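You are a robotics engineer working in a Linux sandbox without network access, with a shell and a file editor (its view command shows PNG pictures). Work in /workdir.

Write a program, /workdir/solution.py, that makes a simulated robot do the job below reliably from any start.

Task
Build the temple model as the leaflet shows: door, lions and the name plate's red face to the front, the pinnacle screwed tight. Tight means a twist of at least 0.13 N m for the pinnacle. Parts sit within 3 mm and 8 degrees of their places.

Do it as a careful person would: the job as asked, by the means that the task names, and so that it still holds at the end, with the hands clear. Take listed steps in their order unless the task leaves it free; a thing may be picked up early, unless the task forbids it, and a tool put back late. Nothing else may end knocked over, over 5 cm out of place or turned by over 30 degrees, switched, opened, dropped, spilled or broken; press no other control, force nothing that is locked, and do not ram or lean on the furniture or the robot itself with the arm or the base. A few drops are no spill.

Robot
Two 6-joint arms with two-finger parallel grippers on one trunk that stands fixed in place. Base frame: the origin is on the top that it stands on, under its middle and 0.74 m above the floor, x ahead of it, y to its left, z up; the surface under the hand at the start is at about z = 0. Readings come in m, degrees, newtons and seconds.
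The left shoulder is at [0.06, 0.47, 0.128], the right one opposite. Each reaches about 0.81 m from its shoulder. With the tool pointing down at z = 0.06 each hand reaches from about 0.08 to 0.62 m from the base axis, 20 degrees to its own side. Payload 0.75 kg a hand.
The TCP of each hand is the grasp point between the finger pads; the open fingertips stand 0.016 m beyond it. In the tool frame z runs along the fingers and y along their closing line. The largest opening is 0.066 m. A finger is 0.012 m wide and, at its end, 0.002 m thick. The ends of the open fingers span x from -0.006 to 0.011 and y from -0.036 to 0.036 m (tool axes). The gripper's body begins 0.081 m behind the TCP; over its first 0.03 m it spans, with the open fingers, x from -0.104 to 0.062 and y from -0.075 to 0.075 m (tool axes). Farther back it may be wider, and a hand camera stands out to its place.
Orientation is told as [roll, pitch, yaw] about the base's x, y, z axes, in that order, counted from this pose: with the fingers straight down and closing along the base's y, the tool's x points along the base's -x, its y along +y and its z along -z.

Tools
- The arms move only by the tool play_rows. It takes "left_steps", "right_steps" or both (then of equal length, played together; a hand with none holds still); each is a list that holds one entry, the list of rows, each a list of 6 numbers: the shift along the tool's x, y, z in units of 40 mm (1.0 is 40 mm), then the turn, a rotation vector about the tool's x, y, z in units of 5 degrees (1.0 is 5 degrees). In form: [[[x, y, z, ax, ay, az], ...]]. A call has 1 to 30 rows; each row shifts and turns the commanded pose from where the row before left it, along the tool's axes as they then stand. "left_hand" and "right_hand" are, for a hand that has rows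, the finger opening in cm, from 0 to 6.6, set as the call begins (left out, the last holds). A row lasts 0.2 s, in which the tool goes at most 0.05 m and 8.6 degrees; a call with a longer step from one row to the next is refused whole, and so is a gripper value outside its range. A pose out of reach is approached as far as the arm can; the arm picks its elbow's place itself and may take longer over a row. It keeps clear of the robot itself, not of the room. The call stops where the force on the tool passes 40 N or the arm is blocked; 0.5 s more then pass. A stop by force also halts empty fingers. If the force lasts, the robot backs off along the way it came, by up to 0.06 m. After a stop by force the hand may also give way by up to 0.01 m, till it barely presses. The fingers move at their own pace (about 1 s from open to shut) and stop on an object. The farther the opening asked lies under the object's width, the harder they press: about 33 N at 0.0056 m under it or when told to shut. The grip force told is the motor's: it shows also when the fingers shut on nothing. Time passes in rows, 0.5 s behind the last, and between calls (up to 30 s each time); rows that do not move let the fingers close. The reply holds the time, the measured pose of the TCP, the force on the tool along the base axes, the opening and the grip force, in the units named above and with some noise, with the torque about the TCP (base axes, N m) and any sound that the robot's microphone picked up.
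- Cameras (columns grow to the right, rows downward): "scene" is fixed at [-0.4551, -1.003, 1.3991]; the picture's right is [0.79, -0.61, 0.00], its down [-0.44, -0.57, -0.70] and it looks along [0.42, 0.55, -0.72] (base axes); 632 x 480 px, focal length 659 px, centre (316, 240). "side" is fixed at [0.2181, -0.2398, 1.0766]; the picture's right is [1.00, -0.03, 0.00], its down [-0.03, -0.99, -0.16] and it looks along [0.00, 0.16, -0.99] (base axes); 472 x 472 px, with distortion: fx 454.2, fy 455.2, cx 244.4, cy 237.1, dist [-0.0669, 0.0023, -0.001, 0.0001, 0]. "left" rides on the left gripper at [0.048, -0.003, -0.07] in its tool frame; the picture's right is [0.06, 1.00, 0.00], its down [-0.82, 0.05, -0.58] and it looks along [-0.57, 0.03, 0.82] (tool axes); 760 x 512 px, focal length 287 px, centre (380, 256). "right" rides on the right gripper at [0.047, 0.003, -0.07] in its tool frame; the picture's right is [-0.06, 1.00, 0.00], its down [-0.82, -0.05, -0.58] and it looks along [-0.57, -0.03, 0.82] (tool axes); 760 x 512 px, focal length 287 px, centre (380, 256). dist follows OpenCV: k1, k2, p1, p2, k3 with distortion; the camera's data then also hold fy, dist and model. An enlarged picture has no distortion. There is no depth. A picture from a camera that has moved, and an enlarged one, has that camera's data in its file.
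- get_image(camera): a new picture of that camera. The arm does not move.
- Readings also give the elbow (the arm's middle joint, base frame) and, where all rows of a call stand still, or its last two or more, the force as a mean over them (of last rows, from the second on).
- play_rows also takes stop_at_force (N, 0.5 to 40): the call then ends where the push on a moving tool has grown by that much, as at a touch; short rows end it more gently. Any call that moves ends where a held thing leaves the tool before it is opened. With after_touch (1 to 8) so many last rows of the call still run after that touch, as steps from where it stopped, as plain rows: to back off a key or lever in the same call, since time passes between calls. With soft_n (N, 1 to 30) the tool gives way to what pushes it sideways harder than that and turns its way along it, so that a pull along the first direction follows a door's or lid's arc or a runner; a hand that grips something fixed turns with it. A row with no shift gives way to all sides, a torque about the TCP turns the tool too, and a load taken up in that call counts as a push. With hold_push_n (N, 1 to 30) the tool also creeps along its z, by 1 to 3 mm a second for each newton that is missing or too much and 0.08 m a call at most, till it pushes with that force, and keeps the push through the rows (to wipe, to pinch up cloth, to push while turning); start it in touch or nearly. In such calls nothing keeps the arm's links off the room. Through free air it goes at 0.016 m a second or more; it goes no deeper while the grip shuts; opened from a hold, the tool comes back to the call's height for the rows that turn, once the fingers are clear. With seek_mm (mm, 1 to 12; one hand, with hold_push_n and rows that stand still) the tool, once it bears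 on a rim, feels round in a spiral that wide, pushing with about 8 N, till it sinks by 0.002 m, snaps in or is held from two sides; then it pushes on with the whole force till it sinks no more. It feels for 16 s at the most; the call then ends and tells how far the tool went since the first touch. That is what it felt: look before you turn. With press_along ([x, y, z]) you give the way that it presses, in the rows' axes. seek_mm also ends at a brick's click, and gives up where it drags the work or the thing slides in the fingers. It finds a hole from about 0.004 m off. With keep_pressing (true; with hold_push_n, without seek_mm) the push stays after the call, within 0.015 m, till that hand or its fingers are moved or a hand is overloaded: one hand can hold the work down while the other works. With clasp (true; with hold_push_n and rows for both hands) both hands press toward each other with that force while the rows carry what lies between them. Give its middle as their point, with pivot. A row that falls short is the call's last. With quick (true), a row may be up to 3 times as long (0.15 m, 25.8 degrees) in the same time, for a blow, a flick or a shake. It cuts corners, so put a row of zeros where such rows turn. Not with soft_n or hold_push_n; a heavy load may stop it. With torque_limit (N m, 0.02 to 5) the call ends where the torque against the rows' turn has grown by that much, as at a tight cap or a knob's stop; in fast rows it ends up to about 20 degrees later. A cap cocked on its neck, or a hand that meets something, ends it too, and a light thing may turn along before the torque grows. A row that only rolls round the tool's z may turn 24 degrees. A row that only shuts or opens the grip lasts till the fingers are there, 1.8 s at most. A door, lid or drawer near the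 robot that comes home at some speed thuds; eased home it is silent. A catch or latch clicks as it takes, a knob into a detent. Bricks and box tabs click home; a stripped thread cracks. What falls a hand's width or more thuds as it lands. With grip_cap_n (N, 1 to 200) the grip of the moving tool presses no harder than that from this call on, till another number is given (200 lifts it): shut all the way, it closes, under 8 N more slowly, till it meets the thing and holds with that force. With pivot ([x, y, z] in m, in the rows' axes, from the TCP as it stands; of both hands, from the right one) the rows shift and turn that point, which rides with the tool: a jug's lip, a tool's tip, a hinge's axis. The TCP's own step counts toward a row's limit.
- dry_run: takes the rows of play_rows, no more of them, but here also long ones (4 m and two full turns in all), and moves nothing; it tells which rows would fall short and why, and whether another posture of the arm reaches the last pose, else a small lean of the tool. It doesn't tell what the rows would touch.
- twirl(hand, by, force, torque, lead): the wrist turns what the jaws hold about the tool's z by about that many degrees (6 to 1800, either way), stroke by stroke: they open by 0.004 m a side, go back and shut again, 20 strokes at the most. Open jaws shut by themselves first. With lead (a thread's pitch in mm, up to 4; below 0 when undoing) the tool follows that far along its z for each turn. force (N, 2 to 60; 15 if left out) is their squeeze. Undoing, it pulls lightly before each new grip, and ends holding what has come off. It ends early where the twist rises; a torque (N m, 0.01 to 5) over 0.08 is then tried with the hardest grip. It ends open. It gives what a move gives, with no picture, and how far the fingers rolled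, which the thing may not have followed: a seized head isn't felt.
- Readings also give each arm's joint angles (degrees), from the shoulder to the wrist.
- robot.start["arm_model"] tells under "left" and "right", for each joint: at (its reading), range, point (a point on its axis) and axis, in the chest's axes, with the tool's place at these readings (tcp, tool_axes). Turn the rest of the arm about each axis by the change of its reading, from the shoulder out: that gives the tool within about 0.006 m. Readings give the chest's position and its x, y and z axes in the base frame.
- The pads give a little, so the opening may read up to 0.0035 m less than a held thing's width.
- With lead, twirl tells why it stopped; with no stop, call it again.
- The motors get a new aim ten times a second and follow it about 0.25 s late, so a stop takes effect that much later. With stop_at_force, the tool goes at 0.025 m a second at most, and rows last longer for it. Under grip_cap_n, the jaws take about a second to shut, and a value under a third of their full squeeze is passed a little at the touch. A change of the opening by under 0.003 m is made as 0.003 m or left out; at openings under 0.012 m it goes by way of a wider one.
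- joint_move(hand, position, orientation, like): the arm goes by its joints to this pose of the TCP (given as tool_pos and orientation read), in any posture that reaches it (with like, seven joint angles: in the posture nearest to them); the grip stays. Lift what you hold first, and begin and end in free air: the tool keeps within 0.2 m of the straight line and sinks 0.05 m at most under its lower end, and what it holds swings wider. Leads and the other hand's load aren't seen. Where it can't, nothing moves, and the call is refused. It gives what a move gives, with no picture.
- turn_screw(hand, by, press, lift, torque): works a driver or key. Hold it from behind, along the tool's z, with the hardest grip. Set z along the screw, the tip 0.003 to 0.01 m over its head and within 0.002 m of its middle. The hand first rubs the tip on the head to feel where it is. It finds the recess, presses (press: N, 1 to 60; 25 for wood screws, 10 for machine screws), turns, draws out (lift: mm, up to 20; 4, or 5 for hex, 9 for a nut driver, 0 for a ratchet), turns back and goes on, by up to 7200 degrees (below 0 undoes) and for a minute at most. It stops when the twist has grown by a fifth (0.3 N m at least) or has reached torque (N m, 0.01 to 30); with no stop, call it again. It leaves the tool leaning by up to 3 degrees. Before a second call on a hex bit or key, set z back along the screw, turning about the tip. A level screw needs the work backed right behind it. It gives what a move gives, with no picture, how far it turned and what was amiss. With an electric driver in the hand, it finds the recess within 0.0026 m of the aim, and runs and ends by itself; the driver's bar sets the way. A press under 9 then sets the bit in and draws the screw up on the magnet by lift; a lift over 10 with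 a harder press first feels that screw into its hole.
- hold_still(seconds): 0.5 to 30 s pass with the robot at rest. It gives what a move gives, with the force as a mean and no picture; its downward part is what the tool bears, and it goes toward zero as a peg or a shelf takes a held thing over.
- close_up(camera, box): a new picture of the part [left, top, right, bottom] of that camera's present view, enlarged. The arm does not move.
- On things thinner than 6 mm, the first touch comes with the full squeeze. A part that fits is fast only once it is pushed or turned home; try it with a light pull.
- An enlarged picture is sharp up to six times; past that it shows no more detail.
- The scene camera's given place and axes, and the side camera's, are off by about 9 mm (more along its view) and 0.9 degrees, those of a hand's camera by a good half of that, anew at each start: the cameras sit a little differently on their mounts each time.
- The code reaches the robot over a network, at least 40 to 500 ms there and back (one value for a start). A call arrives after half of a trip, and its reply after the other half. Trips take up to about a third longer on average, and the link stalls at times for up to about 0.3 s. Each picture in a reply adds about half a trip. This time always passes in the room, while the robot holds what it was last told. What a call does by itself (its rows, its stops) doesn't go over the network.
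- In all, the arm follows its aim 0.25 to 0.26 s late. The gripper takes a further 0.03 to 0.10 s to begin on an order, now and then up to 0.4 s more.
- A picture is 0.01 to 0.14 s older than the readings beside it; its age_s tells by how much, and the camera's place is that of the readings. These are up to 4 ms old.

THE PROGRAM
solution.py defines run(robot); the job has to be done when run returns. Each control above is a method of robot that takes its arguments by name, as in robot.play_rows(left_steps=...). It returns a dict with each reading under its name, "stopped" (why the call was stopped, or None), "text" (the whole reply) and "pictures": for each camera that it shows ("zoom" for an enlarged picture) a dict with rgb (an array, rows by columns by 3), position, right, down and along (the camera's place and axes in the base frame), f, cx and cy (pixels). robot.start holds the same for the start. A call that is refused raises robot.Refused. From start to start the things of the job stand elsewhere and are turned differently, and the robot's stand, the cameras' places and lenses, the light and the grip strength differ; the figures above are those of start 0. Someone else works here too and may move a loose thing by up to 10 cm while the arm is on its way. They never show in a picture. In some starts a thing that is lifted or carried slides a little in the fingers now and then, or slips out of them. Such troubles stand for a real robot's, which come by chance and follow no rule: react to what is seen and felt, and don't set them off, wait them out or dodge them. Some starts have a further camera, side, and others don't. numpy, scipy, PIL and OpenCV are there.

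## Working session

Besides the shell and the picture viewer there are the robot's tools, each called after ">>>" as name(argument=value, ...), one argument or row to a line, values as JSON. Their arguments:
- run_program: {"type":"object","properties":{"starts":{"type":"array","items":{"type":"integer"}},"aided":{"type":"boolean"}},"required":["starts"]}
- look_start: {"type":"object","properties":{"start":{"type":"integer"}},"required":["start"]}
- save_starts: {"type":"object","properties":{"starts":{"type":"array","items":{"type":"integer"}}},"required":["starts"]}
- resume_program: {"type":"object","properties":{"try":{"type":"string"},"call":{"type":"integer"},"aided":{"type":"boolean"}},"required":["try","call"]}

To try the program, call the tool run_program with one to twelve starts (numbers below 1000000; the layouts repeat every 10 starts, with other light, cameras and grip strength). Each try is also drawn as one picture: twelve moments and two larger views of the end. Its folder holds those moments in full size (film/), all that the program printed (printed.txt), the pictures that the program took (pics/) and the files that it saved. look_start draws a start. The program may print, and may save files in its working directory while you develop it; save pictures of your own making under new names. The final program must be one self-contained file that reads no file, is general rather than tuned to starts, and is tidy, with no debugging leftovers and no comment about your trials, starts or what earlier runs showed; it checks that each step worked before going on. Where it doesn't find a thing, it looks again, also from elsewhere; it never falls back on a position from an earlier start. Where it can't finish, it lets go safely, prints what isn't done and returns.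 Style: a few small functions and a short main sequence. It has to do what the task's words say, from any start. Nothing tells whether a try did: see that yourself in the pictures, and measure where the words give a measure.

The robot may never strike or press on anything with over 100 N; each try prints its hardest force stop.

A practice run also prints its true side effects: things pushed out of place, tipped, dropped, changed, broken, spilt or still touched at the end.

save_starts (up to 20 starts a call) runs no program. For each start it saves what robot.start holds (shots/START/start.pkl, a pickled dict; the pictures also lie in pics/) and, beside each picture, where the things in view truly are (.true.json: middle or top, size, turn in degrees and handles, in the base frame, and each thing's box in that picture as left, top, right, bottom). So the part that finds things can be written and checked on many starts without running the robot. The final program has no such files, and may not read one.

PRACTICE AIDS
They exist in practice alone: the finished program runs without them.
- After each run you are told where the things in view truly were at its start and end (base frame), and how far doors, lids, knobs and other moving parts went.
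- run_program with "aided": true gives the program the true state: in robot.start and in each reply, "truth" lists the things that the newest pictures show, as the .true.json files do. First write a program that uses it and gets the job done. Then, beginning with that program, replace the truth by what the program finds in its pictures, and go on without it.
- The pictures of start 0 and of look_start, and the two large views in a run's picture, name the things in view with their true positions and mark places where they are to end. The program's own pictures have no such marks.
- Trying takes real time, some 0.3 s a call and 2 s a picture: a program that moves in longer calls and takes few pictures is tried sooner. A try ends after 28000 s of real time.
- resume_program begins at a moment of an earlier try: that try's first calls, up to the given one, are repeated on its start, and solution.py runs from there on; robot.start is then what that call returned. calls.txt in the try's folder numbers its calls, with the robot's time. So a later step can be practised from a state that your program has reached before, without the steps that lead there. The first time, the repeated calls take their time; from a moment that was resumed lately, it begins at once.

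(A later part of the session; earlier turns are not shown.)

```bash
cd /workdir/dev; cat src/m_main.py src/k_build.py src/l_screw.py
```

```text
# ---------------------------------------------------------------- the job

def clear_hands(scene):
    """Stands down whatever is still held and takes both hands away."""
    for arm in scene.arms:
        try:
            empty_hand(scene, arm)
            park(scene, arm)
        except (Trouble, arm.robot.Refused) as trouble:
            print(trouble)


def run(robot):
    scene = Scene([Arm(robot, hand) for hand in ('left', 'right')])
    try:
        survey(scene)
        assemble(scene)
        screw_tight(scene)
        print('The temple is built.')
    except (Trouble, robot.Refused) as trouble:
        left = ['putting in the ' + kind.name for kind, _ in steps_left(scene)] + ['screwing the pinnacle tight']
        print('Stopped: %s. Not done: %s.' % (trouble, ', '.join(left)))
    clear_hands(scene)


# ---------------------------------------------------------------- taking and setting down

ROUGH = inv(np.diag([1.3, 1.3, 1.5, 2 * DEG, 2 * DEG, 2.5 * DEG]))
FINE = inv(np.diag([0.4, 0.4, 2.5, 1.3 * DEG, 1.3 * DEG, 1 * DEG]))
ENTERED, LIGHT = 3.5, 5
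SEATED = doubt((0.7, 0.7, 0.4), (0.3, 0.3, 2))


def held_pose(arm):
    return arm.tool() @ arm.load.T


def holding(arm, T):
    """The tool's pose that brings the held part to this pose."""
    return T @ inv(arm.load.T)


def look_at_load(arm, covariance):
    """Measures how the part sits in the fingers, where it may have slid and swung. Of a thin part, only an edge shows."""
    points = apply(held_pose(arm), arm.load.shape.points)
    view = arm.snap(np.vstack([points, points - 12 * UP]), 12)
    tool, shape = arm.tool(view.q), arm.load.shape
    view.blind, seen = view.blind[:1], Body(shape, tool @ arm.load.T)
    if arm.width < 5:
        match = refit([view], seen, [], doubt((0.1, 1, 0.1), (1.5, 0.1, 1.5), tool[:3, :3]), 5, 0.55)
    else:
        swings = [tool @ swung(PADS, angle * DEG) @ arm.load.T for angle in range(-35, 36, 2)]
        slides = grid(15, 1)[:, [0, 2, 1]] @ tool[:3, :3].T - 10 * UP
        slid = Body(shape, search([view], shape, swings, slides, 1.2)[1])
        matches = refit([view], seen, [], covariance, 5, 0.55), refit([view], slid, [], in_fingers(arm, 1, 2), 3, 0.55) - 0.04
        match, seen = max(matches), (seen, slid)[np.argmax(matches)]
    if match > 0.4:
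        arm.load.T = inv(tool) @ seen.T


def check_hold(arm):
    """Looks at the held part, which has to be taken anew if the pads are far from where they took it."""
    look_at_load(arm, in_fingers(arm, 1, 2))
    slip = gap(arm.load.T @ inv(arm.load.taken) @ pose(PADS), pose(PADS))
    if norm(slip[:3]) > 7 or norm(slip[3:]) > 12 * DEG or abs(arm.width - arm.load.width) > 1.2:
        raise Trouble('the %s has slid in the fingers' % arm.load.kind.name)


def in_fingers(arm, slide, swing):
    tool = arm.tool()
    return doubt((slide, 0.5, slide), (0.7, swing, 0.7), tool[:3, :3], held_pose(arm)[:3, 3] - apply(tool, PADS))


def take(scene, body, move):
    """Looks at a part from above its grasp and shuts the fingers on it; False if it wasn't as it was thought to be."""
    arm, grasp, width = move.arm, move.rock @ move.grasp, move.width
    go(scene, arm, arm.solve(backed(body.T @ grasp, standoff(body.kind) + 20)))
    if not sight(scene, arm, body, 10, 6):
        return False
    T = body.T @ grasp
    arm.follow(arm.line(backed(T, 8)), 14, **{arm.hand + '_hand': min(width + 14, OPEN) / 10})
    arm.settle(backed(T, 8), PADS, ROUGH / 1.5)
    if body.kind is PLATE and width > 5:
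        arm.follow(arm.line(lifted(T, -5)), 5, free=False)
        arm.relax()
    else:
        arm.follow(arm.line(T), 6)
        arm.settle(T, PADS, ROUGH)
    arm.grip(0)
    if abs(arm.width + 1.2 - width) > min(3.5, width / 2):
        withdraw(arm, body.kind, width + 14)
        return False
    arm.load = Body(body.shape, inv(arm.tool()) @ body.T @ move.rock, body.kind)
    look_at_load(arm, doubt((1.5, 1.5, 0.15), (0.7, 0.7, 2)))
    arm.load.width, arm.load.taken = arm.width, arm.load.T
    return True


def pick_up(scene, body, move):
    if not take(scene, body, move):
        find_again(scene, body)
        return False
    scene.things.remove(body)
    move.arm.follow(move.arm.line(lifted(move.arm.tool(), 28)), 12)
    return True


@contextlib.contextmanager
def held_out(scene, arm, T):
    """Holds the plate out at a pose, where for a while it is one of the things that the other hand looks at."""
    go(scene, arm, arm.solve(holding(arm, T)))
    look_at_load(arm, in_fingers(arm, 1, 2))
    view = arm.snap(apply(held_pose(arm), PLATE.shape.points), 12)
    view.blind = view.blind[:1]
    body = scene.add(PLATE, held_pose(arm), doubt(3, 2), [view])
    try:
        yield body
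    finally:
        scene.things.remove(body)


def hand_over(scene, giver, goal):
    """Makes out the plate's front and top, and gives it to the other hand, which takes it by its faces."""
    with held_out(scene, giver, plan_hand_over(scene, giver, goal)[0]) as body:
        find_front(scene, body)
        giver.load.T = giver.load.taken = inv(giver.tool()) @ body.T
    T, move = plan_hand_over(scene, giver, goal)
    with held_out(scene, giver, T) as body:
        if not take(scene, body, move):
            raise Trouble('the other hand has missed the name plate')
    let_go(giver)
    return move


def withdraw(arm, kind, opening):
    arm.grip(opening)
    arm.follow(arm.line(backed(arm.tool(), standoff(kind))), 12)


def let_go(arm):
    """Opens the fingers and backs off; returns where the part was left."""
    arm.relax()
    kind, T, arm.load = arm.load.kind, held_pose(arm), None
    withdraw(arm, kind, arm.width + 11)
    return T


def set_down(scene, arm, goal):
    """Stands the held part on the table."""
    kind = arm.load.kind
    go(scene, arm, arm.solve(holding(arm, lifted(goal, 25))))
    look_at_load(arm, in_fingers(arm, 1, 2))
    arm.follow(arm.line(holding(arm, lifted(goal, -2))), 7, free=False)
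    T = let_go(arm)
    scene.add(kind, flat(*T[:2, 3], 0, yaw_of(T)) if T[2, 2] > 0.7 else T)


def enter(arm, rim, lead=(0, 0, 0)):
    """One try at getting the part's leading point into its place from just above; returns where it came to rest, from the rim.

    The shoulder alone takes it past the rim, so that the other joints' friction holds the aim."""
    q, point = arm.solve(holding(arm, rim)), apply(arm.load.T, lead)
    arc = arm.chain.jacobian(q, point)[:, 1]
    sink, hover = np.eye(6)[1] / -arc[2], arm.tool(q + np.eye(6)[1] * 5.5 / arc[2])
    aside = pose(-7 * rim[:3, 0]) @ hover if arm.load.kind is STAIR else hover
    arm.follow([*arm.line(aside), arm.solve(hover)], 10)
    arm.settle(hover, point, FINE @ (np.eye(6) - np.outer(arc / arc[2] * (1, 1, 0, 1, 1, 1), np.eye(6)[2])))

    def rest():
        return apply(held_pose(arm), lead) - apply(rim, lead)

    inside = arm.q + sink * (rest()[2] + 4)
    give = 0.008 * norm((rim[:3, 3] - arm.chain.shoulder)[:2])
    deeper = arm.solve(holding(arm, lifted(rim, -give))) - q
    arm.follow([inside, inside + 0.85 * deeper], 7, free=False)
    if -ENTERED < rest()[2] < -0.7 and arm.load.kind is not PLATE:
        arm.follow([inside + 2.2 * deeper], 7, free=False)
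    return rest()


def push_in(arm, goal):
    """Enters the part and pushes it home, stirring it if it catches; returns where it entered and whether it got there."""
    rest = enter(arm, lifted(goal, arm.load.kind.goes_in))
    if rest[2] < -ENTERED:
        for x, y in [(1.2 * (arm.load.kind is STAIR), 0), (0, 2), (0, -2), (2, 0), (-2, 0)]:
            arm.follow(arm.line(holding(arm, goal @ flat(x, y, -5))), 5, free=False)
            if gap(held_pose(arm), goal)[2] < 2.4:
                return rest, True
    return rest, False


def rub(arm, goal):
    """Takes the part toward a pose with so light a grip that it slides in the fingers wherever it bears on something."""
    arm.relax()
    arm.grip(0, LIGHT)
    arm.follow(arm.line(holding(arm, goal)), 4, free=False)
    arm.relax()


def right_plate(arm):
    """Lets go, and stands the plate up in its slot's play: the fingertips close in on its top edge without taking it."""
    T = lifted(arm.tool(), 9)
    arm.grip(12)
    arm.follow(arm.line(T), 6)
    arm.settle(T, PADS, 2 * ROUGH)
    arm.grip(4.8)


def slot_in(arm, goal):
    """Squares the plate on the base, dips one corner into the slot, draws that to the slot's end and levels the plate."""
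    stand = goal @ flat(-7, 0, SLOT_DEPTH)
    arm.follow(arm.line(holding(arm, lifted(stand, 12))), 10)
    rub(arm, lifted(stand, -1.5))
    arm.grip(0)
    arm.follow(arm.line(holding(arm, lifted(stand, 9))), 7)
    look_at_load(arm, None)
    side = np.copysign(1, inv(arm.load.T)[1, 3])

    def dipped(beyond, height):
        return goal @ pose((0, side * (40 + beyond), height), rot((-side * 6 * DEG, 0, 0))) @ flat(0, -40 * side)

    rest = enter(arm, dipped(-5, SLOT_DEPTH), (0, 40 * side, 0))
    if rest[2] > -4.2:
        return rest, False
    arm.follow(arm.line(holding(arm, dipped(1.5, 1.5))), 3, free=False)
    rub(arm, goal @ flat(0, 1.5 * side, -2.5))
    right_plate(arm)
    return rest, True


def insert(scene, arm, anchor, offset):
    """Feels for the part's place, each time where it is likeliest."""
    kind = arm.load.kind
    guesses = RANDOM.normal(size=(500, 3)) * RANDOM.choice((0.6, 1.4), (500, 1))
    axes = scene.base.T[:3, :1] if kind is PLATE else np.eye(3)[:, :2]
    guesses, odds, aim = guesses @ axes @ axes.T, np.ones(500), np.zeros(3)
    near = norm(guesses[:, None] - guesses, axis=2) < 0.7
    for _ in range(10):
        check_hold(arm)
        if kind.shape.size[0] < 60:
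            sight(scene, arm, anchor, 10 if anchor is scene.base else 3)
        rest, home = (slot_in if kind is PLATE else push_in)(arm, pose(aim) @ anchor.T @ offset)
        if home or kind is PINNACLE and (rest[2] < -ENTERED or abs(arm.width - arm.load.width) > 1.2):
            return
        odds *= 1 - 0.85 * (norm((guesses - aim - rest) @ axes, axis=1) < 0.7)
        aim = guesses[(near @ odds).argmax()]
        arm.follow(arm.line(holding(arm, lifted(anchor.T @ offset, kind.goes_in + 22))), 10)
    raise Trouble("the %s won't go into its place" % kind.name)


def seat_of(scene, seat):
    """The thing that a seat lies on, and the seat in that thing's frame."""
    below = [body for body in scene.things if body.placed and body.kind.top and body.kind.turns]
    if seat[2, 3] < TERRACE_TOP or not below:
        return scene.base, seat
    anchor = max(below, key=lambda body: body.T[2, 3])
    return anchor, inv(anchor.seat) @ seat


def next_move(scene, body, seat):
    """A part's next move, which is direct if it ends in the seat. With no seat, it is only stood out of the way."""
    kind, seated = body.kind, seat is not None and (body.upright or body.kind is PLATE)
    if seated:
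        goals = scene.base.T @ turns_of(seat, range(0, 360, 360 // (kind.turns or 12)))
    else:
        tilts = np.array([0, 18, -18] + [-40] * (kind is STAIR)) * DEG
        goals = table_poses(scene, body, [swung(np.sign([tilt, 0, 0]) * kind.shape.size / 2, tilt) for tilt in tilts])
    if body.lies_flat:
        move = plan_pinch(scene, body)
    else:
        move = plan_move(scene, body, goals, seated, []) or plan_move(scene, body, goals, seated, spare_grasps(scene, body))
    if move is None:
        raise Trouble("the %s can't be taken where it is" % kind.name)
    return move


def carry(scene, body, seat):
    """Moves a part to its seat, or else to where it can be taken better."""
    kind = body.kind
    if kind in FRONTS and (body.upright or kind is PLATE) and not body.lies_flat:
        find_front(scene, body)
    move = next_move(scene, body, seat)
    if move.direct and kind in TOWER and norm(gap(body.T, move.goal)[:2]) > 130:
        go(scene, move.arm, move.arm.solve(lifted(move.goal, kind.goes_in + 22) @ move.grasp))
        sight(scene, move.arm, seat_of(scene, seat)[0], 8)
    if not pick_up(scene, body, move):
        return
    if body.lies_flat:
        move = hand_over(scene, move.arm, scene.base.T @ seat)
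    if not move.direct:
        return set_down(scene, move.arm, move.goal)
    turn = round(yaw_of(inv(scene.base.T) @ move.goal) / DEG / 30) * 30
    arm, seat = move.arm, turns_of(seat, [turn])[0]
    anchor, offset = seat_of(scene, seat)
    go(scene, arm, arm.solve(holding(arm, lifted(anchor.T @ offset, kind.goes_in + 22))))
    insert(scene, arm, anchor, offset)
    let_go(arm)
    check_seat(scene, arm, scene.add(kind, anchor.T @ offset, SEATED), seat)


def is_at(body, goal, ray):
    """Whether a part is at its goal; along the ray it is known less well. The plate is judged by its top edge."""
    if body.kind is PLATE:
        across, along, up = apply(inv(goal) @ body.T, [(0, -40, 30), (0, 40, 30)]).T
        return abs(across.mean()) < 2 and abs(along.mean()) < 4 and 26 < up.mean() < 32.3 and np.ptp(up) < 4
    miss, tilt = body.middle - apply(goal, body.shape.middle), body.T[:3, 2] @ goal[:3, :2]
    miss = (miss - 0.5 * ray * (ray @ miss)) * (0.7, 0.7, 1 if miss[2] > 0 else 0.5)
    return norm(miss) < 2.4 and norm(tilt) < 3 * DEG


def check_seat(scene, arm, body, seat):
    """Looks whether the part sits in its place, and more closely if it doesn't seem to."""
    view, body.seat = arm.snap(body.points, 12), seat
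    seen = body.kind is not PLATE and measure(scene, view, body, 5, 0)
    if seen and is_at(seen, body.T, unit(seen.middle - view.T[:3, 3])):
        learn(scene, view, body, seen)
        return True
    sight(scene, arm, scene.base, 12, 3)
    goal, body = body.T, find_again(scene, body, view)
    if is_at(body, goal, 0 * UP):
        scene.move(body, goal, SEATED)
        body.seat = seat
    return body.placed


def review(scene):
    """Looks whether the parts that a falling one may have hit are still in their seats."""
    for body in sorted([body for body in scene.things if body.placed and body.kind is not STAIR], key=lambda body: -body.T[2, 3]):
        arm = by_nearness(scene, body.middle)[0]
        covered_up = body.kind in TOWER and any(other.placed and other.T[2, 3] > body.T[2, 3] for other in scene.things)
        if not covered_up and face(scene, arm, body, 105 + body.shape.reach):
            check_seat(scene, arm, body, body.seat)


def stand_down(scene, arm):
    """Leaves the held part on a free place, upright if it can."""
    body = Body(arm.load.shape, held_pose(arm), arm.load.kind)
    poses = np.array(table_poses(scene, body, body.kind.rests[:5]))
    moves = Moves(scene, body, [(inv(arm.load.taken), arm.load.width)], lifted(poses, 3))
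    moves.cost += 10 * (poses[:, None, 2, 2] < 0.9)
    moves.cost[scene.arms.index(scene.other(arm))] = np.inf
    best = moves.best()
    if best is None:
        raise Trouble('there is no room to leave the %s' % body.kind.name)
    set_down(scene, arm, poses[best[1]])


def on_rod(scene, kind, T, height):
    """Whether this is the pinnacle, on the rod or up to so high over it. Once it is on, it would lift the top storey along."""
    miss = gap(T, scene.base.T @ STEPS[-1][1])
    return kind is PINNACLE and T[2, 2] > 0.95 and norm(miss[:2]) < 5 and miss[2] < height


def empty_hand(scene, arm):
    """Notes a part that has left the fingers as lost, and stands down one that hasn't."""
    if arm.emptied or arm.load and on_rod(scene, arm.load.kind, held_pose(arm), 35):
        scene.lost.append((arm.load.kind, held_pose(arm)[:3, 3]))
        arm.load = None
    if arm.load:
        stand_down(scene, arm)
    elif arm.width < 25:
        arm.grip(33)


def recover(scene):
    """After a mishap: empties the hands, looks whether the base has moved, for what is lost, and at what it may have hit."""
    for arm in scene.arms:
        empty_hand(scene, arm)
    arm = by_nearness(scene, scene.base.middle)[0]
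    if face(scene, arm, scene.base, 210):
        sight(scene, arm, scene.base, 25, 9)
    falls = [near for _, near in scene.lost] + [body.middle for body in find_lost(scene)]
    if any(norm((near - scene.base.middle)[:2]) < 170 for near in falls):
        review(scene)


def steps_left(scene):
    filled = [body.seat[:3, 3] for body in scene.things if body.placed]
    return [(kind, seat) for kind, seat in STEPS if all(norm(seat[:3, 3] - place) > 1 for place in filled)]


def advance(scene):
    """One move toward the first step that isn't done; other loose parts that lie on the base are taken off first."""
    kind, seat = steps_left(scene)[0]
    loose = [body for body in scene.things if body.kind.grips and not body.placed]
    part = min((body for body in loose if body.kind is kind), key=lambda body: norm(body.middle - apply(scene.base.T, seat[:3, 3])))
    strays = [body for body in loose if body is not part and body.kind is not PLATE
              and (np.abs(apply(inv(scene.base.T), body.middle)[:2]) < BASE.shape.size[:2] / 2).all()]
    if on_rod(scene, kind, part.T, 4):
        scene.move(part, scene.base.T @ seat, SEATED)
        part.seat = seat
    elif strays:
        carry(scene, strays[0], None)
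    else:
        carry(scene, part, seat)


def assemble(scene):
    """Fills the seats in the leaflet's order, taking stock after each mishap, till a step has had too many tries."""
    tries, upset = collections.Counter(), False
    while steps_left(scene):
        step = len(STEPS) - len(steps_left(scene))
        tries[step] += 1
        if tries[step] > 16:
            raise Trouble("the %s can't be got into its place" % steps_left(scene)[0][0].name)
        try:
            (recover if upset else advance)(scene)
            upset = False
        except Trouble as trouble:
            print(trouble)
            upset = True


# ---------------------------------------------------------------- screwing the pinnacle on

TIGHT = 0.21
PINCH = np.array([0.0, 0, 11])
CENTRED = inv(np.diag([0.8, 0.8, 1.2, 1.5 * DEG, 1.5 * DEG, 4 * DEG]))


class Stroke:
    """Tool poses that turn about the pinnacle's upright axis; near the end of the arm's reach the tool leans."""

    def __init__(self, scene, point):
        self.point = point
        arms = sorted(scene.arms, key=lambda arm: norm(point - arm.chain.shoulder))
        for (self.lean, self.half), self.arm in itertools.product([(0, 72), (4, 60), (8, 60), (13, 48), (20, 48), (30, 36)], arms):
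            if self.arm.chain.strain(self.path(-self.half, self.half)).max() < 1.5:
                return
        raise Trouble('the pinnacle is out of reach')

    def at(self, angle, lean=None):
        x, y, _ = self.point - self.arm.chain.shoulder
        R = rot(UP * (np.arctan2(y, x) - angle * DEG)) @ DOWN @ rot([0, -(lean or self.lean) * DEG, 0])
        return pose(self.point - R @ PINCH, R)

    def path(self, first, last, press=0):
        angles = np.linspace(first, last, int(abs(last - first) / 8) + 2)[1:]
        return self.arm.solve(np.array([lifted(self.at(angle), -press) for angle in angles]))


def wind(stroke, twists):
    """Grips and turns step by step, noting the twist; returns the angle reached and whether the pinnacle is tight."""
    arm, angle = stroke.arm, -stroke.half
    arm.settle(stroke.at(angle), PINCH, CENTRED)
    arm.grip(0)
    while angle < stroke.half and 19.5 < arm.width < 23.2:
        step = np.clip(24 - 100 * max(0, twists[-1]), 6, 24)
        if not arm.follow(stroke.path(angle, angle + step, 1), free=False, torque_limit=0.4):
            raise Trouble('the turning was stopped')
        angle += step
        twists.append(arm.twist)
        if min(twists[-2:]) - np.clip(np.median(twists), 0, 0.06) > TIGHT:
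            return angle, True
    if angle < stroke.half:
        raise Trouble("the fingers don't hold the pinnacle")
    return angle, False


def unwind(scene, stroke, angle):
    """Turns the storeys back through their play till the top roof stands square."""
    arm, roof = stroke.arm, next(body for body in scene.things if body.kind is SMALL_ROOF)
    for wanted in (3, 3, 0):
        seen = measure(scene, arm.snap(roof.points, 8), roof, 4, 21)
        skew = gap(seen.T, scene.base.T @ roof.seat)[5] / DEG - wanted if seen else 0
        if abs(skew) > 1:
            arm.follow(stroke.path(angle, angle + skew), free=False)
            angle += skew


def screw(scene, pinnacle):
    """Turns the pinnacle stroke by stroke till it is tight."""
    stroke = Stroke(scene, apply(pinnacle.T, UP * (8 - THREAD)))
    arm, twists = stroke.arm, [0]
    arm.grip(46)
    go(scene, arm, arm.solve(backed(stroke.at(0, max(17, stroke.lean)), 60)))
    if not sight(scene, arm, pinnacle, 5):
        raise Trouble('the pinnacle is not where it was put')
    stroke.point[:2] = pinnacle.T[:2, 3]
    try:
        for T in (stroke.at(0, max(17, stroke.lean)), stroke.at(0)):
            arm.follow(arm.line(T), 10)
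        angle = 0
        for _ in range(30):
            arm.follow(stroke.path(angle, -stroke.half))
            angle, tight = wind(stroke, twists)
            if tight:
                return unwind(scene, stroke, angle)
            arm.grip(36)
        raise Trouble("the pinnacle turns but doesn't get tight")
    finally:
        arm.grip(46)
        for T in (stroke.at(0), stroke.at(0, max(17, stroke.lean))):
            arm.follow(arm.line(T), 10)
        withdraw(arm, PINNACLE, 46)


def screw_tight(scene):
    """Screws the pinnacle on and looks whether it has come down onto the ring."""
    pinnacle = next(body for body in scene.things if body.kind is PINNACLE)
    for _ in range(3):
        try:
            screw(scene, pinnacle)
            break
        except Trouble as trouble:
            print(trouble)
    else:
        raise Trouble('the pinnacle is not tight')
    scene.move(pinnacle, lifted(pinnacle.T, -THREAD), SEATED)
    if not check_seat(scene, min(scene.arms, key=lambda arm: norm(arm.tool()[:3, 3] - pinnacle.middle)), pinnacle, pinnacle.seat):
        raise Trouble("the pinnacle is tight but doesn't sit on the ring")
```

```bash
cd /workdir/dev; cat src/d_kin.py src/e_arm.py src/f_scene.py
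```

```text
# ---------------------------------------------------------------- kinematics

DOWN = np.diag([-1.0, 1, -1])
MOVING = [0, 1, 3, 4, 5, 6]


class Chain:
    """One arm's geometry; the left arm's angles are mirrored so that both share the formulas."""

    def __init__(self, start, hand):
        model = start['arm_model'][hand]
        points = np.array(model['point'])[MOVING] * 1000
        self.sign = np.where([1, 0, 0, 1, 0, 1], np.sign(model['axis'][0][2]), 1.0)
        self.limits = np.sort(np.array(model['range'])[MOVING] * self.sign[:, None] * DEG)
        self.shoulder = np.array(start['chest position']) * 1000 + points[1]
        upper = points[2] - points[1]
        self.upper, self.fore = norm(upper), norm(points[4] - points[2])
        self.tool = norm(np.array(model['tcp']) * 1000 - points[4])
        self.bend = np.arctan2(upper @ np.cross(model['axis'][1], UP), upper[2]) - model['at'][1] * DEG

    def frames(self, q):
        """Points on the six axes, the axes, and the tool's pose."""
        R, p, points, axes = np.eye(3), self.shoulder, [], []
        upper = self.upper * np.array([np.sin(self.bend), 0, np.cos(self.bend)])
        links = (0 * UP, upper, 0 * UP, self.fore * UP, 0 * UP, self.tool * UP)
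        for angle, axis, link in zip(q, np.eye(3)[[2, 1, 1, 2, 1, 2]], links):
            points.append(p)
            axes.append(R @ axis)
            R = R @ rot(axis * angle)
            p = p + R @ link
        return np.array(points), np.array(axes), pose(p, R)

    def forward(self, q):
        return self.frames(q)[2]

    def jacobian(self, q, point=(0, 0, 0)):
        points, axes, T = self.frames(q)
        return np.c_[np.cross(axes, apply(T, point) - points), axes].T

    def refine(self, q, T):
        """Angles near q that give the pose more exactly."""
        weight = np.array([1, 1, 1, 100, 100, 100])
        J = self.jacobian(q) * weight[:, None]
        return q + np.linalg.solve(J.T @ J + 10 * np.eye(6), J.T @ (gap(T, self.forward(q)) * weight))

    def inverse(self, T):
        """Angles with the elbow up, for one pose or an array of them; out of reach the arm is straight."""
        x, y, z = np.moveaxis(T[..., :3, 3] - self.tool * T[..., :3, 2] - self.shoulder, -1, 0)
        span = np.clip(np.sqrt(x * x + y * y + z * z), 50, self.upper + self.fore - 0.001)
        lean, waist = np.arctan2(np.hypot(x, y), z), np.arctan2(y, x)
        upper = lean - np.arccos((span ** 2 + self.upper ** 2 - self.fore ** 2) / (2 * span * self.upper))
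        fore = lean + np.arccos((span ** 2 + self.fore ** 2 - self.upper ** 2) / (2 * span * self.fore))
        cw, sw, cf, sf = np.cos(waist), np.sin(waist), np.cos(fore), np.sin(fore)
        axes = np.array([[cw * cf, sw * cf, -sf], [-sw, cw, 0 * cw], [cw * sf, sw * sf, cf]])
        R = np.einsum('ij...,...jk->ik...', axes, T[..., :3, :3])
        return np.stack([waist, upper - self.bend, fore - upper + self.bend, np.arctan2(R[1, 2], R[0, 2]),
                         np.arccos(np.clip(R[2, 2], -1, 1)), np.arctan2(R[2, 1], -R[2, 0])], -1)

    def levers(self, q):
        """Gravity's lever on each joint (m)."""
        _, shoulder, elbow, roll, pitch, _ = np.moveaxis(q, -1, 0)
        sf, cf, zero = np.sin(shoulder + elbow), np.cos(shoulder + elbow), 0 * roll
        return np.stack([zero, self.upper * np.sin(shoulder + self.bend) + self.fore * sf, self.fore * sf,
                         -self.tool * sf * np.sin(pitch) * np.sin(roll),
                         self.tool * (cf * np.sin(pitch) + sf * np.cos(pitch) * np.cos(roll)), zero], -1) / 1000

    def strain(self, q):
        """How awkward a posture is: 0 is easy, infinite is too near a limit or a singular pose."""
        elbow, roll, pitch = (q[..., 2] - self.bend) / DEG, np.abs(q[..., 3]) / DEG, q[..., 4] / DEG
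        slack = np.minimum(q - self.limits[:, 0], self.limits[:, 1] - q).min(-1) / DEG
        cost = np.maximum(0, 34 - elbow) / 10 + np.maximum(0, 30 - pitch) / 15 + np.maximum(0, 15 - slack) / 10
        return np.where((elbow > 13) & (elbow < 140) & (pitch > 14) & (roll < 100) & (slack > 5), cost, np.inf)


def read_pose(reply, hand):
    R = Rotation.from_euler('xyz', reply[hand + '_orientation'], degrees=True).as_matrix() @ DOWN
    return pose(np.array(reply[hand + '_tool_pos']) * 1000, R)


# ---------------------------------------------------------------- one arm

SAG = np.array([0, -2.4, -1.4, -2.4, -1.3, 0]) * DEG
FRICTION = np.array([0.11, 0.08, 0.3, 0.14, 0.15, 0.16]) * DEG
LOAD_FRICTION = np.array([0, 1.42, 0, 0, 0, 0]) * DEG
SCATTER = 0.12 * DEG
SUBSETS = np.array(list(itertools.product((0, 1), repeat=6))[1:], float)
OPEN = 66


class Trouble(Exception):
    """A step did not work."""


class Arm:
    """Angles q are those that the motors read; poses are true ones, by way of the calibration.

    The calibration holds 6 joint offsets, 6 joints' flex, the camera's twist on its mount and the stand's twist."""

    SPREAD = np.r_[np.array([1, 1, 1, 3, 3, 3, 0.01, 1.2, 1.2, 1, 1, 0.01]) * DEG, 5, 5, 6, np.full(3, 0.5 * DEG),
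                   1.5, 1.5, 1.5, np.full(3, 0.25 * DEG)]

    def __init__(self, robot, hand):
        self.robot, self.hand, self.chain = robot, hand, Chain(robot.start, hand)
        self.mount = inv(read_pose(robot.start, hand)) @ camera_pose(robot.start['pictures'][hand])
        self.lens = {key: robot.start['pictures'][hand][key] for key in ('f', 'cx', 'cy')}
        self.errors, self.lead, self.load = np.zeros(24), np.zeros((2, 6)), None
        self.table = np.zeros(2)
        self.read(robot.start)
        self.aim, self.synced = self.q, False

    def read(self, reply):
        rough = np.array(reply[self.hand + '_joint angles'])[MOVING] * DEG * self.chain.sign
        self.q = self.chain.refine(rough, read_pose(reply, self.hand))
        self.width = reply[self.hand + '_width'] * 1000
        self.reply = reply

    # -------- calibrated kinematics

    @property
    def stand(self):
        return nudged(pose(self.chain.shoulder), self.errors[18:]) @ pose(-self.chain.shoulder)

    def true_angles(self, q):
        return q + self.errors[:6] + self.errors[6:12] * self.chain.levers(q)

    def tool(self, q=None):
        return self.stand @ self.chain.forward(self.true_angles(self.q if q is None else q))

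    @property
    def eye(self):
        """The camera's pose in the tool's frame."""
        return nudged(self.mount, self.errors[12:18])

    def camera(self, q):
        return self.tool(q) @ self.eye

    def solve(self, T):
        q = self.chain.inverse(inv(self.stand) @ T)
        return 2 * q - self.true_angles(q)

    def sensitivity(self, q, point):
        """The twist, about a point, that each calibration value gives to the camera."""
        points, axes, T = self.chain.frames(self.true_angles(q))
        joints = np.c_[np.cross(axes, point - points), axes].T
        mount = carried(T[:3, :3], point - apply(T, self.eye[:3, 3]))
        return np.c_[joints, joints * self.chain.levers(q), mount, carried(np.eye(3), point - self.chain.shoulder)]

    @property
    def twist(self):
        """The torque (N m) against the wrist's clockwise turn."""
        return -np.dot(self.reply[self.hand + '_torque'], self.chain.forward(self.q)[:3, 2])

    @property
    def emptied(self):
        return self.load and self.width < min(3, 0.3 * self.load.width)

    def riders(self):
        held = [(self.load.shape, self.load.T)] if self.load else []
        return [(fingers(round(self.width)), np.eye(4))] + held

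    # -------- pictures

    def picture(self, box):
        data = self.robot.close_up(camera=self.hand, box=box)['pictures']['zoom']
        return View(data, self, self.chain.refine(self.q, camera_pose(data) @ inv(self.mount)))

    def snap(self, points, margin):
        """A picture, enlarged on these points of the room."""
        local = apply(inv(self.camera(self.q)), points)
        centre, depth = np.array([self.lens['cx'], self.lens['cy']]), np.maximum(local[:, 2:], 20)
        pixels, pad = local[:, :2] / depth * self.lens['f'] + centre, margin / depth * self.lens['f']
        low, high = np.clip((pixels - pad).min(0), 0, 2 * centre), np.clip((pixels + pad).max(0), 0, 2 * centre)
        half = centre * max(1 / 6, *((high - low) / 2 / centre))
        middle = np.clip((low + high) / 2, half, 2 * centre - half)
        return self.picture([int(round(v)) for v in (*(middle - half), *(middle + half))])

    # -------- motion

    def command(self, q, way):
        """The motors' aim that brings the joints to q when they move this way (-1 to 1)."""
        levers = self.chain.levers(q)
        down, up = self.lead + np.outer((-1, 1), FRICTION + LOAD_FRICTION * np.abs(levers))
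        return q + SAG * levers + (up + down) / 2 + way * (up - down) / 2

    def sync(self):
        """Sets the commanded pose anew, in free air."""
        self.aim = self.command(self.q, 0)
        T = self.chain.forward(self.aim)
        angles = Rotation.from_matrix(T[:3, :3] @ DOWN).as_euler('xyz', degrees=True)
        like = np.insert(self.aim * self.chain.sign / DEG, 2, 0)
        self.read(self.robot.joint_move(hand=self.hand, position=(T[:3, 3] / 1000).tolist(),
                                        orientation=angles.tolist(), like=like.tolist()))
        self.synced = True

    def play(self, aims, **options):
        """Sends the motors through these aims, a row each; False if the robot stopped on the way."""
        rows = []
        for aim in aims:
            step = inv(self.chain.forward(self.aim)) @ self.chain.forward(aim)
            parts = int(max(norm(step[:3, 3]) / 46, norm(rotvec(step[:3, :3])) / DEG / 8.2)) + 1
            poses = [self.chain.forward(q) for q in np.linspace(self.aim, aim, parts + 1)]
            steps = [inv(a) @ b for a, b in zip(poses, poses[1:])]
            rows += [np.r_[s[:3, 3] / 40, rotvec(s[:3, :3]) / DEG / 5].round(6).tolist() for s in steps]
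            self.aim = aim
        for first in range(0, len(rows), 30):
            self.read(self.robot.play_rows(**{self.hand + '_steps': [rows[first:first + 30]]}, **options))
            stopped = self.reply['stopped']
            self.synced &= not stopped and 'out of reach' not in self.reply['text']
            if stopped:
                self.read(self.robot.hold_still(seconds=1))
                self.aim = self.q
            if self.emptied:
                raise Trouble('the %s slipped out of the fingers' % self.load.kind.name)
            if stopped:
                return False
        return True

    def follow(self, path, speed=32.0, free=True, **options):
        """Goes through joint angles at up to so many mm a row. A free arm comes to rest at the end and learns its friction."""
        path = np.vstack([self.q] + [np.linspace(a, b, 7)[1:] for a, b in zip([self.q, *path], path)])
        poses = [self.chain.forward(q) for q in path]
        steps = np.array([gap(a, b) for a, b in zip(poses, poses[1:])])
        length = np.r_[0, np.cumsum(np.maximum(norm(steps[:, :3], axis=1) / speed, norm(steps[:, 3:], axis=1) / DEG / 7) + 1e-6)]
        count = int(length[-1] + min(1.5, 2 * length[-1])) + 1
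        pace = np.minimum(1, (np.minimum(np.arange(count), np.arange(count)[::-1]) + 0.7) / 2.2)
        marks = np.r_[0, np.cumsum(pace)] / pace.sum() * length[-1]
        goals = np.array([np.interp(marks, length, column) for column in path.T]).T
        ways = np.clip(np.diff(goals, axis=0) / (0.04 * DEG), -1, 1)
        aims = [self.command(q, way) for q, way in zip(goals[1:], ways)]
        if not self.play(aims + aims[-1:] + [self.command(path[-1], 0)] * free, **options):
            return False
        if free:
            self.learn(path[-1], ways[-1])
        return True

    def learn(self, goal, way):
        self.lead += 0.3 * np.clip(goal - self.q, -0.5 * DEG, 0.5 * DEG) * np.array([way <= -1, way >= 1])

    def line(self, T, start=None):
        """Joint angles along the straight way to a pose."""
        start = self.tool() if start is None else start
        twist = gap(T, start)
        shares = np.linspace(0, 1, int(norm(twist[:3]) / 12 + norm(twist[3:]) / DEG / 6) + 2)[1:]
        return self.solve(np.array([nudged(start, twist * share) for share in shares]))

    def settle(self, T, point, weight):
        """Nudges as few joints as will do till a point of the tool is where the pose has it, the weighted error under 1."""
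        lead, errors = self.lead.copy(), [0] * 3
        for _ in range(10):
            error = weight @ gap(T @ pose(point), self.tool() @ pose(point))
            errors.append(norm(error))
            if errors[-1] < 1:
                return True
            if min(errors[-4:]) > 3:
                break
            J = weight @ self.chain.jacobian(self.true_angles(self.q), point) * SUBSETS[:, None]
            steps = np.linalg.solve(J.transpose(0, 2, 1) @ J + np.eye(6) / (3 * DEG) ** 2, J.transpose(0, 2, 1) @ error[:, None])
            left = ((error - (J @ steps)[..., 0]) ** 2).sum(1) + (J ** 2).sum((1, 2)) * SCATTER ** 2 * 0.6
            step = steps[left.argmin(), :, 0]
            goal, way = self.q + step, np.sign(step.round(6))
            pulse = self.command(goal, np.where(way == 0, (0, -0.4, 0, 0, 0, 0), way))
            if not self.play([pulse, pulse, self.command(goal, 0)]):
                break
            self.learn(goal, way)
        self.lead = lead
        return False

    def relax(self):
        """Takes the push off what the hand bears on."""
        self.play([self.command(self.q, 0.5 * np.sign(self.aim - self.command(self.q, 0)))])

    def grip(self, width, force=200):
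        self.play([self.aim], grip_cap_n=force, **{self.hand + '_hand': round(min(width, OPEN) / 10, 2)})


# ---------------------------------------------------------------- what stands where

ON_TABLE = doubt((4, 4, 0.05), (0.05, 0.05, 10))
ANYHOW = doubt((4, 4, 1), (4, 4, 10))
WALL = 740
UNSEEN = Shape([box((30, 700), 700, (0, 100)), Solid(LEAFLET.shape.points * (1, 1.7, 1) + (600, 0, 0))])


def spheres(a, b, radius):
    points = np.linspace(a, b, int(norm(np.subtract(b, a)) / radius * 2) + 2)
    return np.c_[points, np.full(len(points), radius)]


def from_segment(cloud, a, b):
    along = np.clip((cloud[:, :3] - a) @ (b - a) / norm(b - a) ** 2, 0, 1)
    return norm(cloud[:, :3] - a - np.outer(along, b - a), axis=1) - cloud[:, 3]


class Sighting:
    """A body's pose as one picture has it, in the camera's frame, and how well."""

    def __init__(self, view, body, screens, landmark):
        H, g, _ = edge_terms(view, body, screens, 0.55)
        covariance = inv(H + inv(doubt(10, 10)))
        T, ray = nudged(body.T, covariance @ g), body.middle - view.T[:3, 3]
        blur = 0.12 / min(body.shape.reach, 60)
        covariance += doubt(0.15, 0.06 + blur / DEG, lever=T[:3, 3] - body.middle)
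        covariance[:3, :3] += np.outer(ray, ray) * blur ** 2
        self.weight = np.linalg.cholesky(inv(covariance)).T
        self.arm, self.q, self.T, self.landmark = view.arm, view.q, inv(view.T) @ T, landmark

    def terms(self):
        """The weighted miss, and how it changes with the landmark's twist and with the arm's calibration."""
        frame = self.arm.camera(self.q) if self.landmark else self.arm.eye
        seen = frame @ self.T
        if self.landmark:
            return self.weight @ gap(seen, self.landmark.T), self.weight, -self.weight @ self.arm.sensitivity(self.q, seen[:3, 3])
        R = self.arm.tool(self.q)[:3, :3]
        weight, J = self.weight @ carried(R, (0, 0, 0)), np.zeros((6, 24))
        J[:, 12:18] = carried(np.eye(3), -frame[:3, 3])
        return weight @ gap(seen, np.eye(4)), None, -weight @ J


class Scene:
    """The things on the table, and the sightings from which they and the arms' calibrations are reckoned."""

    def __init__(self, arms):
        self.arms, self.things, self.sightings, self.lost, self.base = arms, [], [], [], None
        self.unseen = [Body(UNSEEN, flat(0, y)) for y in (-350, 350)]

    def add(self, kind, T, covariance=None, views=()):
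        if covariance is None and T[2, 2] > 0.995 and abs(T[2, 3]) < 3:
            T = flat(*T[:2, 3], 0, yaw_of(T))
        T = T if T[2, 2] > 0.9 else kind.like_rest(T)
        body = Body(kind.shape, T, kind)
        body.views = list(views)
        self.move(body, T, covariance if covariance is not None else ON_TABLE if T[2, 2] > 0.999999 else ANYHOW)
        self.things.append(body)
        return body

    def move(self, body, T, covariance):
        """A thing that has been moved begins anew as a landmark; its sightings so far stay with a copy."""
        former = copy.copy(body)
        for sighting in self.sightings:
            if sighting.landmark is body:
                sighting.landmark = former
        body.T, body.expected, body.prior = T, T, inv(covariance)

    def around(self, body):
        return [other for other in self.things if other is not body]

    def adjust(self, rounds=2):
        """Least squares over the calibrations and the landmarks, with little weight on stray sightings."""
        marks = list(dict.fromkeys(s.landmark for s in self.sightings if s.landmark))
        span = {arm: np.arange(24) + 24 * k for k, arm in enumerate(self.arms)}
        span.update({mark: np.arange(6) + 48 + 6 * k for k, mark in enumerate(marks)})
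        for _ in range(rounds):
            H = block_diag(*[np.diag(Arm.SPREAD ** -2)] * 2, *[mark.prior for mark in marks])
            g = H @ np.concatenate([-arm.errors for arm in self.arms] + [gap(mark.expected, mark.T) for mark in marks])
            for sighting in self.sightings:
                miss, by_mark, by_arm = sighting.terms()
                at, J = span[sighting.arm], by_arm
                if sighting.landmark:
                    at, J = np.r_[at, span[sighting.landmark]], np.c_[J, by_mark]
                sighting.miss = norm(miss)
                trust = 1 / np.sqrt(1 + miss @ miss / 16)
                H[np.ix_(at, at)] += trust * J.T @ J
                g[at] += trust * J.T @ miss
            step = np.linalg.solve(H, g)
            for arm in self.arms:
                arm.errors = arm.errors + step[span[arm]]
            for mark in marks:
                mark.T = nudged(mark.T, step[span[mark]])

    def other(self, arm):
        return self.arms[arm is self.arms[0]]

    def obstacles(self, arm, without=(), alone=False):
        """Spheres (x, y, z, radius) on all that this arm has to keep clear of; alone, an empty other arm is taken to be away."""
        fixed = [spheres((0, 0, 20), (0, 0, 40), 52), spheres((0, 0, 60), (-150, 0, 560), 40)]
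        for foot in (a.chain.shoulder * (1, 1, 0) for a in self.arms):
            fixed += [spheres(foot, foot + 130 * UP, 72), spheres(foot, foot - (130, 0, 0), 75)]
            fixed += [spheres(foot + 70 * way, foot + 99 * way, 12) for way in (rot(UP * k * DEG)[0] for k in range(0, 360, 10))]
        if self.other(arm).load or not alone:
            points, _, T = self.other(arm).chain.frames(self.other(arm).q)
            fixed += [spheres(points[1], points[2], 60), spheres(points[2], points[4], 60),
                      spheres(points[4], apply(T, (0, 0, -90)), 112)]
        clouds = [apply(b.T, b.shape.cloud) for b in self.things + self.unseen if b not in without]
        return np.vstack(fixed + [np.c_[cloud, np.zeros(len(cloud))] for cloud in clouds])


def clearance(arm, q, width, cloud, load=None, enough=40, floor=True):
    """How far the arm stays from the table, the wall and the obstacles. Only the fingers and the load may come close."""
    points, _, T = arm.chain.frames(arm.true_angles(q))
    T = arm.stand @ T
    high = cloud[cloud[:, 2] + cloud[:, 3] > min(points[2, 2], points[4, 2]) - 55 - enough]
    least = min(enough, from_segment(high, points[2], points[4]).min(initial=np.inf) - 55)
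    local = (cloud[:, :3] - T[:3, 3]) @ T[:3, :3]
    solids = [(s, 0) for s in fingers(round(width)).solids] + [(s, 6) for s in GRIPPER_BODY] + [(load, 0)] * bool(load)
    close = norm(local - (0, 0, -80), axis=1) - cloud[:, 3] < 200 + enough
    local, radii = local[close], cloud[close, 3]
    for solid, berth in solids:
        corners = apply(T, solid.points)
        near = norm(local - solid.middle, axis=1) - radii < solid.reach + enough
        gaps = -solid.depth(local[near]) - radii[near]
        least = min(least, min(corners[:, 2].min() if floor else np.inf, WALL - corners[:, 0].max(), gaps.min(initial=np.inf)) - berth)
    return least
```

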